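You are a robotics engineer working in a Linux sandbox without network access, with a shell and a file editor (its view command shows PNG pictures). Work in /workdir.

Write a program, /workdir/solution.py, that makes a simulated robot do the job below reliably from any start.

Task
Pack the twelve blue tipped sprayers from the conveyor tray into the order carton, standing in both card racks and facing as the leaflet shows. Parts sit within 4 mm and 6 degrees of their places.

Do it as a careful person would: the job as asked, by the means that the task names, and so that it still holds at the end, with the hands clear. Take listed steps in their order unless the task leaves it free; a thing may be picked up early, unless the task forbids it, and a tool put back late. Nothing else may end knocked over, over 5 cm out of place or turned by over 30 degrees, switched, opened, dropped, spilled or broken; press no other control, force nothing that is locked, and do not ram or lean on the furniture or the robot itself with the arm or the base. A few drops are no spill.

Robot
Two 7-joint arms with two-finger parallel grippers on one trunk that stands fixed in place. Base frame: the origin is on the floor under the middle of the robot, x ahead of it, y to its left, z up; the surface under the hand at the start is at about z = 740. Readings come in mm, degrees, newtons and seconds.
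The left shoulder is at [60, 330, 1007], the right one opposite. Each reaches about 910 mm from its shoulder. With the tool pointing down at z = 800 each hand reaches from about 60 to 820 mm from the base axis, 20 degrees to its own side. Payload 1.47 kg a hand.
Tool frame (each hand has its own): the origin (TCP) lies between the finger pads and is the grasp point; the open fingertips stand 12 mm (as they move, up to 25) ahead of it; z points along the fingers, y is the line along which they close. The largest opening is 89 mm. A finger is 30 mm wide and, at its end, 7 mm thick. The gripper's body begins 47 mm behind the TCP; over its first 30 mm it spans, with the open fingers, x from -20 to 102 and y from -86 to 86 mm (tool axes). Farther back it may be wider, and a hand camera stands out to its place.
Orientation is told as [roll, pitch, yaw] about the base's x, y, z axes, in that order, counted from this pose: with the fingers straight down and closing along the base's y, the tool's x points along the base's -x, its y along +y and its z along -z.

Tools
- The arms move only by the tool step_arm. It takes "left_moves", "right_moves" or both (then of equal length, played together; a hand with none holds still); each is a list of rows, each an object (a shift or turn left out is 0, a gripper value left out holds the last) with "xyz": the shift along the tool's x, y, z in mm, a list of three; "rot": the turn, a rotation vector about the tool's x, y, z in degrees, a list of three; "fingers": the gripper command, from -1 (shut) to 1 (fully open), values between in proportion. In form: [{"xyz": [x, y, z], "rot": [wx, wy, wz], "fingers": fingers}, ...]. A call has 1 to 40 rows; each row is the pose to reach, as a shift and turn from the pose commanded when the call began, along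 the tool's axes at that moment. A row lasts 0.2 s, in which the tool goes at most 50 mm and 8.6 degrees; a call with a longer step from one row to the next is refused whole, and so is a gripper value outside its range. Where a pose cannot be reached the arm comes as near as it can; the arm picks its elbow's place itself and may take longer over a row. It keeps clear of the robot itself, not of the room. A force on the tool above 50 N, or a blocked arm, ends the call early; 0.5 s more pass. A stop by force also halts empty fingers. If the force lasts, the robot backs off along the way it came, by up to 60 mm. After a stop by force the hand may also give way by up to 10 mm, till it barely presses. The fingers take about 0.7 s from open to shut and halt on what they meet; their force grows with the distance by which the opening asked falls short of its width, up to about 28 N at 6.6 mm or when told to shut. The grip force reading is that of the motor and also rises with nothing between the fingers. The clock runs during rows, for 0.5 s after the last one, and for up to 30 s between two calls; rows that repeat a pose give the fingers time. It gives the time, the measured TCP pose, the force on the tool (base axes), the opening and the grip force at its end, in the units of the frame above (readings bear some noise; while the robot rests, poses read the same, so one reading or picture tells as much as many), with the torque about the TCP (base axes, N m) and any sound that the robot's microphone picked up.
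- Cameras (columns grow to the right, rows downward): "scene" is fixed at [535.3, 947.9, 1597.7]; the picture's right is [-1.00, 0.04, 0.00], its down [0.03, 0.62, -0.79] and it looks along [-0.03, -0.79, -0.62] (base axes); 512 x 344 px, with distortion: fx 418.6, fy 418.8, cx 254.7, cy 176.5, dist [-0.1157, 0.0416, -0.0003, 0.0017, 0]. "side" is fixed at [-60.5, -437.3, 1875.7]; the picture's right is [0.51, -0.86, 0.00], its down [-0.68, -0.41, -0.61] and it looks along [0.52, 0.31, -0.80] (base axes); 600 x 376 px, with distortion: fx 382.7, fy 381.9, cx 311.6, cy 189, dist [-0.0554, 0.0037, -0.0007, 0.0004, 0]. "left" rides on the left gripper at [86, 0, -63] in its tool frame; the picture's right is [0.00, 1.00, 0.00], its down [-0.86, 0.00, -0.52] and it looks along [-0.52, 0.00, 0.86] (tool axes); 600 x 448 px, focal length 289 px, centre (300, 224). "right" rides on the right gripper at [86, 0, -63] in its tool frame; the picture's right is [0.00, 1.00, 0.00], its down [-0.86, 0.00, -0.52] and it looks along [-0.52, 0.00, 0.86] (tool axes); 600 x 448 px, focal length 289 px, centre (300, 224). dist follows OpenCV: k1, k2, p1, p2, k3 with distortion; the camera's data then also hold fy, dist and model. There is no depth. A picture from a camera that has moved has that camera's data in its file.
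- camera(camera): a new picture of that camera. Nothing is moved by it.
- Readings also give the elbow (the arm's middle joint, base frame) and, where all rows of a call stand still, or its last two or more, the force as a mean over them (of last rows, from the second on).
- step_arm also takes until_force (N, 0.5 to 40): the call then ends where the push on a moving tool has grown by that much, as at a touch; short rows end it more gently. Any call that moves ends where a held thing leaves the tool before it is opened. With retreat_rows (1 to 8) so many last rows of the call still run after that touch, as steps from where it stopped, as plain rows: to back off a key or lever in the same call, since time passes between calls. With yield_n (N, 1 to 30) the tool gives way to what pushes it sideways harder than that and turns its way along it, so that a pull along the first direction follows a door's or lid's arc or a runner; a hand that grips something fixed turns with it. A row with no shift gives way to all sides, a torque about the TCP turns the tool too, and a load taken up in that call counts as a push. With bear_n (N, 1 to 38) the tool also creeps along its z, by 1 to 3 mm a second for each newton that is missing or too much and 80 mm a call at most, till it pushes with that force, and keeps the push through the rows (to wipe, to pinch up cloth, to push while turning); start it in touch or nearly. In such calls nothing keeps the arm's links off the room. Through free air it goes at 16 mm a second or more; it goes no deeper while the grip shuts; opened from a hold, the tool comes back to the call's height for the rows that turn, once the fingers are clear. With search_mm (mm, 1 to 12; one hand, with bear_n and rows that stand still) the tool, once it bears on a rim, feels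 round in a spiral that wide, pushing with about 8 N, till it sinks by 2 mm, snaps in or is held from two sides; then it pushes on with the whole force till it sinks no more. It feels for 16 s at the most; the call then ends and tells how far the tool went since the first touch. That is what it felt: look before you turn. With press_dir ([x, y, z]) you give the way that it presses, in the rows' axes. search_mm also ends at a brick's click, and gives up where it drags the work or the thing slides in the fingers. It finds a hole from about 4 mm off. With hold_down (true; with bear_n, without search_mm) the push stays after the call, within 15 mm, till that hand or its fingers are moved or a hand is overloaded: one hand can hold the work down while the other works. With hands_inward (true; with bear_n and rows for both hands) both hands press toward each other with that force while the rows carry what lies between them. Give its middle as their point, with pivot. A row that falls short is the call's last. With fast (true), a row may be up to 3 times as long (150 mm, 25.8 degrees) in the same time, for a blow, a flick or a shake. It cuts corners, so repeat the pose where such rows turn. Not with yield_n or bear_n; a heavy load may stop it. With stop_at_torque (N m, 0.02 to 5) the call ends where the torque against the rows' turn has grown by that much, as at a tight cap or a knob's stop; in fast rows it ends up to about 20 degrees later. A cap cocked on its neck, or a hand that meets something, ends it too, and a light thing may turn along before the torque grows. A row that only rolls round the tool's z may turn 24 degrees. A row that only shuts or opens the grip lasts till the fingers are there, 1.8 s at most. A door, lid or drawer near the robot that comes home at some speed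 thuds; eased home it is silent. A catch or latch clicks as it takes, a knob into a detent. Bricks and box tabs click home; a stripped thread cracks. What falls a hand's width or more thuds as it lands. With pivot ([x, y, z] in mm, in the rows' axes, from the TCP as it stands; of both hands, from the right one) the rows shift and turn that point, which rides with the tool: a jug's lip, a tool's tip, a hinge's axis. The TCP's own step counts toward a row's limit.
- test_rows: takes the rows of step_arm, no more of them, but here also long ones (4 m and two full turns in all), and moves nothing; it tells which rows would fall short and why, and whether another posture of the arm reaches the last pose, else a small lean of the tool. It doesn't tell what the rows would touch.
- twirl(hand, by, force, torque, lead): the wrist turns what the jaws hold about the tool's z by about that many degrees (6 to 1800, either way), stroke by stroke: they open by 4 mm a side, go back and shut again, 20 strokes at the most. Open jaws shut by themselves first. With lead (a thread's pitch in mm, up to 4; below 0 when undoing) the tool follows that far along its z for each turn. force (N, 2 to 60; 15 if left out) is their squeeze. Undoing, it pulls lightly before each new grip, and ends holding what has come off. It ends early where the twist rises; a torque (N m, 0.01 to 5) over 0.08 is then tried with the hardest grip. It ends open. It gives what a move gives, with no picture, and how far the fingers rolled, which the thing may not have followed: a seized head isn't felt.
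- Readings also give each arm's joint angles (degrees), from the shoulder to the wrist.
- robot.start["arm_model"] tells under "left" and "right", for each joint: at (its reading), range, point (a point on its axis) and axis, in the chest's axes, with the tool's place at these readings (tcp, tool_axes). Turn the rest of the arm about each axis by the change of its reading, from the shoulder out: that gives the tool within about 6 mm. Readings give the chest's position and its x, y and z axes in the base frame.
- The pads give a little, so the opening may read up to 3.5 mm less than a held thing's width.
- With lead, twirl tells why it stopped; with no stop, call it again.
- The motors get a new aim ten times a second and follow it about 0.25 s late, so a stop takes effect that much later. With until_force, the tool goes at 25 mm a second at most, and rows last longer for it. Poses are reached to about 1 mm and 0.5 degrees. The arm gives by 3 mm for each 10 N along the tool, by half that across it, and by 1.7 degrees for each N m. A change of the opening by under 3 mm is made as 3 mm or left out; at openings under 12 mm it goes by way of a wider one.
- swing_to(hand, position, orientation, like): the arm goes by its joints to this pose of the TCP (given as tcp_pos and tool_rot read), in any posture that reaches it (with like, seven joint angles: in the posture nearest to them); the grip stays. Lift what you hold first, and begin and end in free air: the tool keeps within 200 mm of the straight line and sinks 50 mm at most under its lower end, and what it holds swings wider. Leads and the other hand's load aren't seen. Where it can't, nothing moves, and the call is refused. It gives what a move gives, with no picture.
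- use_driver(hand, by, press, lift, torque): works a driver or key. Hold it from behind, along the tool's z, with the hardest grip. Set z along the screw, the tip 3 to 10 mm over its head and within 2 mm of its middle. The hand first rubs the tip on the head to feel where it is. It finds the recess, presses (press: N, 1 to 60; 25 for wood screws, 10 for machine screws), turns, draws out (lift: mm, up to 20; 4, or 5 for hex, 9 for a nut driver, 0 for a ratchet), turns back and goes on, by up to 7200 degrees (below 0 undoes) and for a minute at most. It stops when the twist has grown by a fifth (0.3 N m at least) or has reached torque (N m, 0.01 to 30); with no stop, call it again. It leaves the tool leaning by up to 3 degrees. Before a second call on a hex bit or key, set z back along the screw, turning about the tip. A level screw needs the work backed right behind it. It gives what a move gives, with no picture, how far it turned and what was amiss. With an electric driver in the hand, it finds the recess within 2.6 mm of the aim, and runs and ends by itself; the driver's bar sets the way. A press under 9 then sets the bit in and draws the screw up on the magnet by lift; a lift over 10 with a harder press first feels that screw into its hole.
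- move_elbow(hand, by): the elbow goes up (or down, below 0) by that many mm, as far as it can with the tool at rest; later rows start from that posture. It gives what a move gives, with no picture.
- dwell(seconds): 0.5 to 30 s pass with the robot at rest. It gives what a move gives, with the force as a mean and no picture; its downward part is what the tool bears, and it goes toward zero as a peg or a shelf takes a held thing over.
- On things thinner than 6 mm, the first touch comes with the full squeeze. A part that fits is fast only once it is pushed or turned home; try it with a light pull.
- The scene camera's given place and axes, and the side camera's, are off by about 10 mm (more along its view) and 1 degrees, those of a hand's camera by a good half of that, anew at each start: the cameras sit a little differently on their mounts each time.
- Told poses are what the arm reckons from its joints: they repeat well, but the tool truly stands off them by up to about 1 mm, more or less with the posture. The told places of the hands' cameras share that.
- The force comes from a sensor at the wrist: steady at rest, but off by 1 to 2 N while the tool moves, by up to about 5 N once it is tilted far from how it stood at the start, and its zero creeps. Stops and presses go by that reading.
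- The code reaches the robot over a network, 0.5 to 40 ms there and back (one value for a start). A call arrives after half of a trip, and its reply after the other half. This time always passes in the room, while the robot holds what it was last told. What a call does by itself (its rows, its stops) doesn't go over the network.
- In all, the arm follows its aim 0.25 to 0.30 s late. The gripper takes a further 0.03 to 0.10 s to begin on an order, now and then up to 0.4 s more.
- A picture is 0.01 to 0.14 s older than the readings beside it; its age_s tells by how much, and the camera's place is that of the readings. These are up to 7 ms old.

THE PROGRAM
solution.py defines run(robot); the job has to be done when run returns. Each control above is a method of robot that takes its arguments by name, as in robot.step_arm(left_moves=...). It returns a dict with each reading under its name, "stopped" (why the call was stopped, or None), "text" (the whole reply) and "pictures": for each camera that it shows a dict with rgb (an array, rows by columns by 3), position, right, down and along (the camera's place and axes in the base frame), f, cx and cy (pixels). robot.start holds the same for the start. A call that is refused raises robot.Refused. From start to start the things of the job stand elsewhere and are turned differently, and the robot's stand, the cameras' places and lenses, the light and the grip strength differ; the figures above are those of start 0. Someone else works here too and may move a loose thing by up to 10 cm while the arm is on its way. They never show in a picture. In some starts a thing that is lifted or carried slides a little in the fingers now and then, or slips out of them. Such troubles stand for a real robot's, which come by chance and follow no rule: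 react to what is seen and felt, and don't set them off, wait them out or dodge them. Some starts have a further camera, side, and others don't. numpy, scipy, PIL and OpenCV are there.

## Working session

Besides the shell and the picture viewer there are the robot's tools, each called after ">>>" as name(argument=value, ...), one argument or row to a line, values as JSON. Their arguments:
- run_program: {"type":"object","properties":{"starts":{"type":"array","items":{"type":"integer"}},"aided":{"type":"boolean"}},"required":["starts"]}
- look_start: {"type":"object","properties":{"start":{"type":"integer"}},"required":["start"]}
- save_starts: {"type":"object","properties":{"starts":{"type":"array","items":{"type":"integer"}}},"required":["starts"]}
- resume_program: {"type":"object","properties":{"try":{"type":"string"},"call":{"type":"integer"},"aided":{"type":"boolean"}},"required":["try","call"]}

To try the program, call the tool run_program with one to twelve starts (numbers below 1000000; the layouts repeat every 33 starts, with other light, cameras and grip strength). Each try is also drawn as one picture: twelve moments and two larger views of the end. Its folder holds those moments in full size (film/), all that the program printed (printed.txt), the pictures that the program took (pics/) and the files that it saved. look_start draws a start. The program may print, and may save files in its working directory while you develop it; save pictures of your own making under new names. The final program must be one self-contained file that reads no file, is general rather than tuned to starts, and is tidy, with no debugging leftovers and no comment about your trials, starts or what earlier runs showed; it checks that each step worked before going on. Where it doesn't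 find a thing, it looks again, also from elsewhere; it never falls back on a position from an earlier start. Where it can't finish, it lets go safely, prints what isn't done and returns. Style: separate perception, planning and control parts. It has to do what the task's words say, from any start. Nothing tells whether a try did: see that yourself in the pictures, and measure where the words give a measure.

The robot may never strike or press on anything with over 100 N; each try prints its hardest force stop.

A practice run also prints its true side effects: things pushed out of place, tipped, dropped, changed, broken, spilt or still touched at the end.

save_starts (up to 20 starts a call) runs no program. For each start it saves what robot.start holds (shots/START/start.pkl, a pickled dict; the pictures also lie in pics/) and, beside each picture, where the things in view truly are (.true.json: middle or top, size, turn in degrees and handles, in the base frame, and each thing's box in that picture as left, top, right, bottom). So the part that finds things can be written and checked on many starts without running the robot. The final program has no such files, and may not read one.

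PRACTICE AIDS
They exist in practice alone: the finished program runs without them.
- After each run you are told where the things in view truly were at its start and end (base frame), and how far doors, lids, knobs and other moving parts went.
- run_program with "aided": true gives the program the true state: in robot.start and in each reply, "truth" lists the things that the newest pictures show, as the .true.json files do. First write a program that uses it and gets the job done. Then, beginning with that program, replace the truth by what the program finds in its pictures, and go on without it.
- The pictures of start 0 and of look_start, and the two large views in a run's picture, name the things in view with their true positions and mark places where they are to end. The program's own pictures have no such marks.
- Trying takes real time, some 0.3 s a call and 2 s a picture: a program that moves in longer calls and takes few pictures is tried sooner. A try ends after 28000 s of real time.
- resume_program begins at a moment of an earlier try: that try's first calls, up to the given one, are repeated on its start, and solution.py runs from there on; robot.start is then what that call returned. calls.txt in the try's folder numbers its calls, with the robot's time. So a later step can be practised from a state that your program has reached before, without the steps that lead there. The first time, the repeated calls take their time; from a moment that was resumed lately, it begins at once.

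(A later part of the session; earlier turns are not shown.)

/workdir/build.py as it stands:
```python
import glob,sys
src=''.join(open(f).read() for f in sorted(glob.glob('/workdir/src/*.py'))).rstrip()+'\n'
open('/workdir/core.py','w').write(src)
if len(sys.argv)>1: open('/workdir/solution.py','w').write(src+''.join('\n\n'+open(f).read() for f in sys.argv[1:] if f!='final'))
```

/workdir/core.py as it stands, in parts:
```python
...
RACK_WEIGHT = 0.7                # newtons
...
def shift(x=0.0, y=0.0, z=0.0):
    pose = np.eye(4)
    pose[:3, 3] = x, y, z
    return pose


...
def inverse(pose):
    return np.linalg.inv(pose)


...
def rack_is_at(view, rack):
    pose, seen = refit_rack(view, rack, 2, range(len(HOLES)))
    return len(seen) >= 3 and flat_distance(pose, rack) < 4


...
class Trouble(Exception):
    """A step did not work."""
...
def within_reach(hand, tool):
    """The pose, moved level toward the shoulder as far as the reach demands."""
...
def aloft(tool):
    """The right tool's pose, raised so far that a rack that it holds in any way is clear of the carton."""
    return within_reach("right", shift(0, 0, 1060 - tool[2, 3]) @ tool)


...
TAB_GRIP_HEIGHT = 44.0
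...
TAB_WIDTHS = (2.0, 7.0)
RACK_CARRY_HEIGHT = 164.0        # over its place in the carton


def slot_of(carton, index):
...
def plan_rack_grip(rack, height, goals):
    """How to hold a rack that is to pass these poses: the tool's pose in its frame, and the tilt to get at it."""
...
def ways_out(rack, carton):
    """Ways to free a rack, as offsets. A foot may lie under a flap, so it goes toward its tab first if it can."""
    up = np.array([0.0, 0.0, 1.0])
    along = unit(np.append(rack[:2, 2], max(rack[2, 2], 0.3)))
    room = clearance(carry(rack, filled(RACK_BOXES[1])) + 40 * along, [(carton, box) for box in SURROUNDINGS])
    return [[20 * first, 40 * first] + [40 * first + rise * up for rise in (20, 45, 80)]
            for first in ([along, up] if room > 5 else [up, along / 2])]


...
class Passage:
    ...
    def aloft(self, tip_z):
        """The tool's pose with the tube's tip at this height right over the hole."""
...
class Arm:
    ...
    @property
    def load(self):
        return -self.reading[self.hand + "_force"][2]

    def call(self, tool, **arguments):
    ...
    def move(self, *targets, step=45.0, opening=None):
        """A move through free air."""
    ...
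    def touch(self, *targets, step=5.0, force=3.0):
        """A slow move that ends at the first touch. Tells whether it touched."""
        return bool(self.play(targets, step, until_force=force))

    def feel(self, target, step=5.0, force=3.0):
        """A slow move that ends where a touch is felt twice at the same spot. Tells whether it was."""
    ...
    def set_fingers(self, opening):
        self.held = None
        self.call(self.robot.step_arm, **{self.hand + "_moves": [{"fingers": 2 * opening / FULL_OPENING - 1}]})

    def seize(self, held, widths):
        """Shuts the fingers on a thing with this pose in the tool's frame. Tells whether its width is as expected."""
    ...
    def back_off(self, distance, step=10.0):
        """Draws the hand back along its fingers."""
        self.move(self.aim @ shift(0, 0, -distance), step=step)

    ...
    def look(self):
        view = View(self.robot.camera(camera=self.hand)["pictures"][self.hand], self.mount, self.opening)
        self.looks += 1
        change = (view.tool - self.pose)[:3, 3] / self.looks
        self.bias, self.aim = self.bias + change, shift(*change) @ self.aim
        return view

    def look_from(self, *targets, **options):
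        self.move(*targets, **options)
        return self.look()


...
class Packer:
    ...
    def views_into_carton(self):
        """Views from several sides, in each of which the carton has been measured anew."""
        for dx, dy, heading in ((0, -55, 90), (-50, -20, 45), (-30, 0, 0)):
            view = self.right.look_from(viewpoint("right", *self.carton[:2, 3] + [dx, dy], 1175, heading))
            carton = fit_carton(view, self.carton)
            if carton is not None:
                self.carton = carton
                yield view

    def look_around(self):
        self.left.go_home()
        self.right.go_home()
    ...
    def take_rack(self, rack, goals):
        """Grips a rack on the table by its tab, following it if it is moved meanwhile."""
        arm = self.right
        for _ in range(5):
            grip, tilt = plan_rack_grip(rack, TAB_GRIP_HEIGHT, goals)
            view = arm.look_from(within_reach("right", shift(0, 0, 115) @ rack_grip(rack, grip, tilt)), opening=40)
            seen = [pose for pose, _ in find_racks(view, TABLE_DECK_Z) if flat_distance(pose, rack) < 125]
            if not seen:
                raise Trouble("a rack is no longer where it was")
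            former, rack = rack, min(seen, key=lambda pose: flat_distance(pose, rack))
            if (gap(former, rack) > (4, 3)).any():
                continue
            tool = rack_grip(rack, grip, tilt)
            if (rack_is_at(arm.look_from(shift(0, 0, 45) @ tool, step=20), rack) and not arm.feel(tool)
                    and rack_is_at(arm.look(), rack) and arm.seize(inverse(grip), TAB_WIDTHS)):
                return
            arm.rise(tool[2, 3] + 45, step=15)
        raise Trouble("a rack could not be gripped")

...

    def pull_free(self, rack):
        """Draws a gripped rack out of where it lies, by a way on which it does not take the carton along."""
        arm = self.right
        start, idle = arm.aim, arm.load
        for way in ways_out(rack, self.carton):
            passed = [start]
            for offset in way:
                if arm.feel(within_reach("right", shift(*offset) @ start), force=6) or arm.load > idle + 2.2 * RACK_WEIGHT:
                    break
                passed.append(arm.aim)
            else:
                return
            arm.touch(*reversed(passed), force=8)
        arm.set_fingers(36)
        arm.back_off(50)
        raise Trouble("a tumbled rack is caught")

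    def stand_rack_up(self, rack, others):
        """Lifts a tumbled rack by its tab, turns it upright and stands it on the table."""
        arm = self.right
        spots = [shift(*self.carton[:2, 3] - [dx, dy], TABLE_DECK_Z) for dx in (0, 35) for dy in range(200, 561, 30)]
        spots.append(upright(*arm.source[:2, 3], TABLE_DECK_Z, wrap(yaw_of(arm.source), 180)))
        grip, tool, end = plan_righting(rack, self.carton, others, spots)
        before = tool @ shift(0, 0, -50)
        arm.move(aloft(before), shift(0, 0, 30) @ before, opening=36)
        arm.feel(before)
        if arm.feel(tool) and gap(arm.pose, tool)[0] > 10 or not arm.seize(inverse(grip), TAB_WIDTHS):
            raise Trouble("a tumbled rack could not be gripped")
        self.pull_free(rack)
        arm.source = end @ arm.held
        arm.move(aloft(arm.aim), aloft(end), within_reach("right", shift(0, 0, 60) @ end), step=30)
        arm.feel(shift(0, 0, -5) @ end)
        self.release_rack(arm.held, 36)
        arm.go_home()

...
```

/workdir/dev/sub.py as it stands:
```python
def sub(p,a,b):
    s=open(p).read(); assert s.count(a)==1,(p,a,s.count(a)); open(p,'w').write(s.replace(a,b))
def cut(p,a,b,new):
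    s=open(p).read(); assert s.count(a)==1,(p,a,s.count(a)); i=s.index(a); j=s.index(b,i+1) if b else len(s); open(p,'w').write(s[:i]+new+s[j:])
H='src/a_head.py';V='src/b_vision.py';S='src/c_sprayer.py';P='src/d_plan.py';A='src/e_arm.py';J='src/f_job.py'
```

```bash
cd /workdir && cat > /tmp/e.py <<'EOF'
import sys; sys.path.insert(0,'dev')
from sub import *
sub(A,'''    def load(self):
        return -self.reading[self.hand + "_force"][2]
''','''    def force(self):
        return np.array(self.reading[self.hand + "_force"], float)
''')
cut(J,'    def pull_free(self, rack):','    def stand_rack_up','''    def pull_along(self, way, idle):
        """Draws the held rack through these offsets, easing off where it rubs. Goes back if it is held fast."""
        arm = self.right
        passed, ease = [arm.aim], np.zeros(3)
        for offset in way:
            for _ in range(4):
                arm.feel(within_reach("right", shift(*offset + ease) @ passed[0]), force=4)
                drag = arm.force - idle + [0, 0, RACK_WEIGHT]
                if np.linalg.norm(drag) < RUBBING:
                    break
                ease += 0.7 * drag * [1, 1, 0]
            else:
                arm.touch(*reversed(passed), force=8)
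                return False
            passed.append(arm.aim)
        return True

''')
sub(J,'''        arm.feel(before)
        if arm.feel(tool)''','''        idle = arm.force
        arm.feel(before)
        if arm.feel(tool)''')
sub(J,'''        self.pull_free(rack)
        arm.source = end @ arm.held
        arm.move(aloft(arm.aim), aloft(end), within_reach("right", shift(0, 0, 60) @ end), step=30)
        arm.feel(shift(0, 0, -5) @ end)
''','''        if not any(self.pull_along(way, idle) for way in ways_out(rack, self.carton)):
            arm.set_fingers(36)
            arm.back_off(50)
            raise Trouble("a tumbled rack is caught")
        arm.source = end @ arm.held
        arm.move(aloft(arm.aim), aloft(end), step=30)
        arm.feel(within_reach("right", shift(0, 0, 60) @ end))
        arm.feel(shift(0, 0, -5) @ end)
''')
sub(P,'''    return [[20 * first, 40 * first] + [40 * first + rise * up for rise in (20, 45, 80)]
''','''    return [[step * first for step in (8, 16, 26, 40)] + [40 * first + rise * up for rise in (10, 25, 50, 80)]
''')
sub(P,'''RACK_CARRY_HEIGHT = 164.0        # over its place in the carton
''','''RACK_CARRY_HEIGHT = 164.0        # over its place in the carton
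RUBBING = 1.4                    # newtons; a stronger drag on a rack may take the light carton along
''')
sub(J,'''        for _ in range(5):
            grip, tilt = plan_rack_grip(rack, TAB_GRIP_HEIGHT, goals)''','''        for attempt in range(5):
            grip, tilt = plan_rack_grip(rack, TAB_GRIP_HEIGHT, goals)''')
sub(J,'''            if (rack_is_at(arm.look_from(shift(0, 0, 45) @ tool, step=20), rack) and not arm.feel(tool)
                    and rack_is_at(arm.look(), rack) and arm.seize(inverse(grip), TAB_WIDTHS)):
                return
''','''            if rack_is_at(arm.look_from(shift(0, 0, 45) @ tool, step=20), rack) and not arm.feel(tool):
                # Right beside the carton, its wall hides the holes from this last look.
                if (rack_is_at(arm.look(), rack) or attempt > 1) and arm.seize(inverse(grip), TAB_WIDTHS):
                    return
''')
sub(J,'''        """Views from several sides, in each of which the carton has been measured anew."""
        for dx''','''        """Views from several sides, in each of which the carton has been measured anew."""
        former = self.carton
        for dx''')
sub(J,'''                self.carton = carton
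                yield view
''','''                self.carton = carton
                yield view
        if self.carton is former:
            raise Trouble("the carton does not stand as it did")
''')
EOF
python /tmp/e.py && grep -n "lost" src/*.py; cat dev/x_resume.py
```

```text
src/f_job.py:20:        self.lost = False            # a sprayer has slipped out of a hand
src/f_job.py:416:                self.lost = True
XS = {121.7: {'mount': [[0.9999584069338423, 0.0025713106622808147, -0.008750586483795762, 0.33617660679216815], [-0.002485735088136534, 0.9999491214907273, 0.009776274903784233, -2.3361807142991022], [0.008775279106897679, -0.009754116638670852, 0.9999139221378985, -4.09995741068335], [0.0, 0.0, 0.0, 1.0]], 'bias': [-0.48982529672388403, -0.22014481596116142, 0.33005230543284575], 'carton': [[0.9999999981251915, 6.123411697208748e-05, 0.0, 584.261573776395], [-6.123411697208748e-05, 0.9999999981251915, 0.0, 0.02577321024798704], [0.0, 0.0, 1.0, 746.0], [0.0, 0.0, 0.0, 1.0]], 'racks': [[[0.999999538832289, 0.0009603828445602225, 3.1318096502623104e-08, 583.7403100688452], [-0.0009603828445612955, 0.999999538832289, 3.42672146917623e-08, 48.8026926685442], [-3.128517241460374e-08, -3.429727625143812e-08, 0.9999999999999989, 819.9999940037893], [0.0, 0.0, 0.0, 1.0]]], 'call': 80, 'start': 'runs/021_start1/log.txt'}, 119.6: {'mount': [[0.9999211100082003, 0.007572335908795443, -0.010021651004360161, -1.7199953454305474], [-0.0075342274053335, 0.9999642637484526, 0.003834924173933911, -2.454476895210083], [0.01005033220214872, -0.0037591162391535783, 0.9999424282766118, 0.37889111867443076], [0.0, 0.0, 0.0, 1.0]], 'bias': [0.24828674037262416, 0.8117770714804738, 0.3290520978711215], 'carton': [[0.9999979039382483, 0.002047466510078237, 0.0, 686.0179228372577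], [-0.002047466510078237, 0.9999979039382483, 0.0, -48.31231658099615], [0.0, 0.0, 1.0, 746.0], [0.0, 0.0, 0.0, 1.0]], 'racks': [[[0.9999950581665903, -0.0031438260751462535, -8.287505035413676e-08, 686.3168521012857], [0.0031438260751482333, 0.9999950581665934, 2.3788023979994275e-08, 0.14310198770974436], [8.279985538938004e-08, -2.40484511678245e-08, 0.9999999999999963, 820.0000039394237], [0.0, 0.0, 0.0, 1.0]]], 'call': 80, 'start': 'runs/021_start10/log.txt'}, 119.4: {'mount': [[0.9999793694270911, -0.0031504685952647516, -0.005597791334757772, -4.041086474092453], [0.003161366234593641, 0.9999931230090918, 0.0019389940830368383, 3.29962607828526], [0.005591644098832639, -0.0019566507489920592, 0.9999824523630995, -13.055665646840012], [0.0, 0.0, 0.0, 1.0]], 'bias': [0.3150842210627168, 0.6015928276795212, 0.49110882392734645], 'carton': [[0.9999999688199471, -0.00024972005283979573, 0.0, 584.8051788838533], [0.00024972005283979573, 0.9999999688199471, 0.0, -48.279208987841784], [0.0, 0.0, 1.0, 746.0], [0.0, 0.0, 0.0, 1.0]], 'racks': [[[0.9999990084265769, 0.0014082421175514127, 3.851205237411475e-08, 584.9949530761388], [-0.0014082421175527762, 0.999999008426577, 3.540371309155371e-08, -0.847111071001049], [-3.846215718669326e-08, -3.545791228036007e-08, 0.9999999999999987, 819.9999973892202], [0.0, 0.0, 0.0, 1.0]]], 'call': 82, 'start': 'runs/021_start11/log.txt'}, 130.7: {'mount': [[0.9999968795561116, 0.0007228063474748427, -0.0023913236969718395, -2.2921667201659184], [-0.0007412856508069592, 0.9999698034438281, -0.007735806105103495, -3.478751153722109], [0.002385659997475896, 0.007737554619897611, 0.9999672189001401, 1.065447388216486], [0.0, 0.0, 0.0, 1.0]], 'bias': [0.3179704114704446, -0.39033158914461746, 0.26216018221639653], 'carton': [[0.9999996472772877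, -0.0008399079116499518, 0.0, 585.288047084383], [0.0008399079116499518, 0.9999996472772877, 0.0, -150.03436856839568], [0.0, 0.0, 1.0, 746.0], [0.0, 0.0, 0.0, 1.0]], 'racks': [[[0.9999944391877781, -0.003334905324139303, -1.1580523482185822e-08, 585.7455835305426], [0.0033349053241401422, 0.9999944391877755, 7.321785162122912e-08, -101.82102625283164], [1.133628448187597e-08, -7.325606441992198e-08, 0.9999999999999972, 819.9999981345869], [0.0, 0.0, 0.0, 1.0]]], 'call': 91, 'start': 'runs/021_start12/log.txt'}, 131.4: {'mount': [[0.9999938639311976, 0.0014139282839868126, 0.0032051375573062184, -1.8974412374987644], [-0.0014066284306109027, 0.9999964145487856, -0.0022786588229877455, -3.243864985003441], [-0.0032083479256012543, 0.002274136403368298, 0.9999922673737068, 2.99383849596964], [0.0, 0.0, 0.0, 1.0]], 'bias': [0.5626406227008448, -0.26138219204373087, 0.24475104708501225], 'carton': [[0.9999976641066081, 0.0021614303892139477, 0.0, 587.193850699413], [-0.0021614303892139477, 0.9999976641066081, 0.0, -150.00406869091907], [0.0, 0.0, 1.0, 746.0], [0.0, 0.0, 0.0, 1.0]], 'racks': [], 'call': 101, 'start': 'runs/021_start13/log.txt'}, 73.5: {'mount': [[0.9999405111212614, 0.002210737951257009, -0.010681144894694067, -5.847064017107623], [-0.0021415128085509934, 0.9999766586031609, 0.00648815626725305, -4.367825545491311], [0.01069523919514609, -0.006464896485509644, 0.9999219054366146, -6.642955598428544], [0.0, 0.0, 0.0, 1.0]], 'bias': [-0.41507282507167803, -0.6836994690733811, 0.42093524303080226], 'carton': [[0.9999964082742039, -0.0026801937787493952, 0.0, 634.6193683938634], [0.0026801937787493952, 0.9999964082742039, 0.0, -149.5911805620064], [0.0, 0.0, 1.0, 746.0], [0.0, 0.0, 0.0, 1.0]], 'racks': [], 'call': 53, 'start': 'runs/021_start18/log.txt'}, 74.5: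 {'mount': [[0.9999416201762005, -0.00478288956651662, 0.009689179882204389, 0.9477121012319525], [0.00464773636078974, 0.9998922587707451, 0.013923699115465562, 4.910160947207933], [-0.00975473147328007, -0.013877853498719821, 0.9998561148466075, -4.80100089578643], [0.0, 0.0, 0.0, 1.0]], 'bias': [-0.5132384609422874, -0.5092455871015443, 0.36132838987776295], 'carton': [[0.9999971996892171, 0.0023665615825562204, 0.0, 585.1469128867423], [-0.0023665615825562204, 0.9999971996892171, 0.0, -200.95600551234153], [0.0, 0.0, 1.0, 746.0], [0.0, 0.0, 0.0, 1.0]], 'racks': [], 'call': 53, 'start': 'runs/021_start2/log.txt'}, 74.4: {'mount': [[0.9999843016789705, -0.0043466002910838505, 0.003536023406505198, -1.251438852080396], [0.004340254059945273, 0.9999889602532275, 0.0018004350485680283, 0.366533358081935], [-0.003543810141208389, -0.0017850595448145035, 0.9999921274550638, -6.853697660744365], [0.0, 0.0, 0.0, 1.0]], 'bias': [0.4500892344810625, -0.39543335616084757, 0.4279878555338187], 'carton': [[0.9999992397339313, -0.001233098357548162, 0.0, 585.0389659026263], [0.001233098357548162, 0.9999992397339313, 0.0, -199.48096453606328], [0.0, 0.0, 1.0, 746.0], [0.0, 0.0, 0.0, 1.0]], 'racks': [], 'call': 53, 'start': 'runs/021_start5/log.txt'}, 116.2: {'mount': [[0.9999440673225543, 0.00958808321525325, -0.004464402164280636, -1.2241276099854672], [-0.009618035560278081, 0.9999310525774373, -0.00673672645574386, 2.9437656178883147], [0.004399502061402066, 0.006779288431367397, 0.9999673422817248, -0.24737775423978536], [0.0, 0.0, 0.0, 1.0]], 'bias': [0.39143598417003095, -0.2753622532658903, 0.36866738853594], 'carton': [[0.9999928149085056, 0.0037907956108507203, 0.0, 535.9589696282084], [-0.0037907956108507203, 0.9999928149085056, 0.0, 0.45572533805497084], [0.0, 0.0, 1.0, 746.0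], [0.0, 0.0, 0.0, 1.0]], 'racks': [[[0.9999875598863056, 0.004987992846021351, -1.723003502681753e-08, 537.1552389703216], [-0.004987992846021369, 0.9999875598863057, -9.741235833641272e-10, 48.71780933622136], [1.7224961761757897e-08, 1.0600547566062492e-09, 0.9999999999999999, 819.9999940082082], [0.0, 0.0, 0.0, 1.0]]], 'call': 82, 'start': 'runs/021_start7/log.txt'}, 70.5: {'mount': [[0.9999811979367722, -0.005988623400108776, -0.0013191522692890757, 2.2072090649854843], [0.0059821642535904315, 0.9999703590358069, -0.004847139428831545, 5.7123181488236], [0.001348140860951018, 0.004839156907059139, 0.9999873824587228, 5.273186988473784], [0.0, 0.0, 0.0, 1.0]], 'bias': [-0.3099889569868632, 0.584150414760578, 0.3383798409192306], 'carton': [[0.9999997277771223, -0.0007378656254911836, 0.0, 585.0707700248701], [0.0007378656254911836, 0.9999997277771223, 0.0, -150.17042065248128], [0.0, 0.0, 1.0, 746.0], [0.0, 0.0, 0.0, 1.0]], 'racks': [], 'call': 53, 'start': 'runs/021_start8/log.txt'}}
spy('find_any_racks', lambda r, *a: '; '.join(d_rack(p) for p in r))
import warnings; warnings.simplefilter('ignore')
spy('plan_righting', lambda r, *a: ' '.join(P6(p @ FINGERS_DOWN) for p in r))
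def _run(robot):
    d = XS[min(XS, key=lambda t: abs(t - robot.start['t']))]
    log(d['start'])
    pk = Packer(robot); arm = pk.right
    arm.mount = np.array(d['mount']); arm.bias = np.array(d['bias']); arm.looks = 10; arm.aim = arm.pose
    pk.carton = np.array(d['carton']); pk.racks = [np.array(r) for r in d['racks']]
    arm.source = shift(*pk.carton[:2, 3] + [0, -230], 814)
    try: pk.sort_out_racks()
    except Trouble as t: print(t)
```

```bash
cd /workdir && python build.py dev/hook.py dev/x_drop2.py && python -c "import solution"
```

```text
(no output)
```

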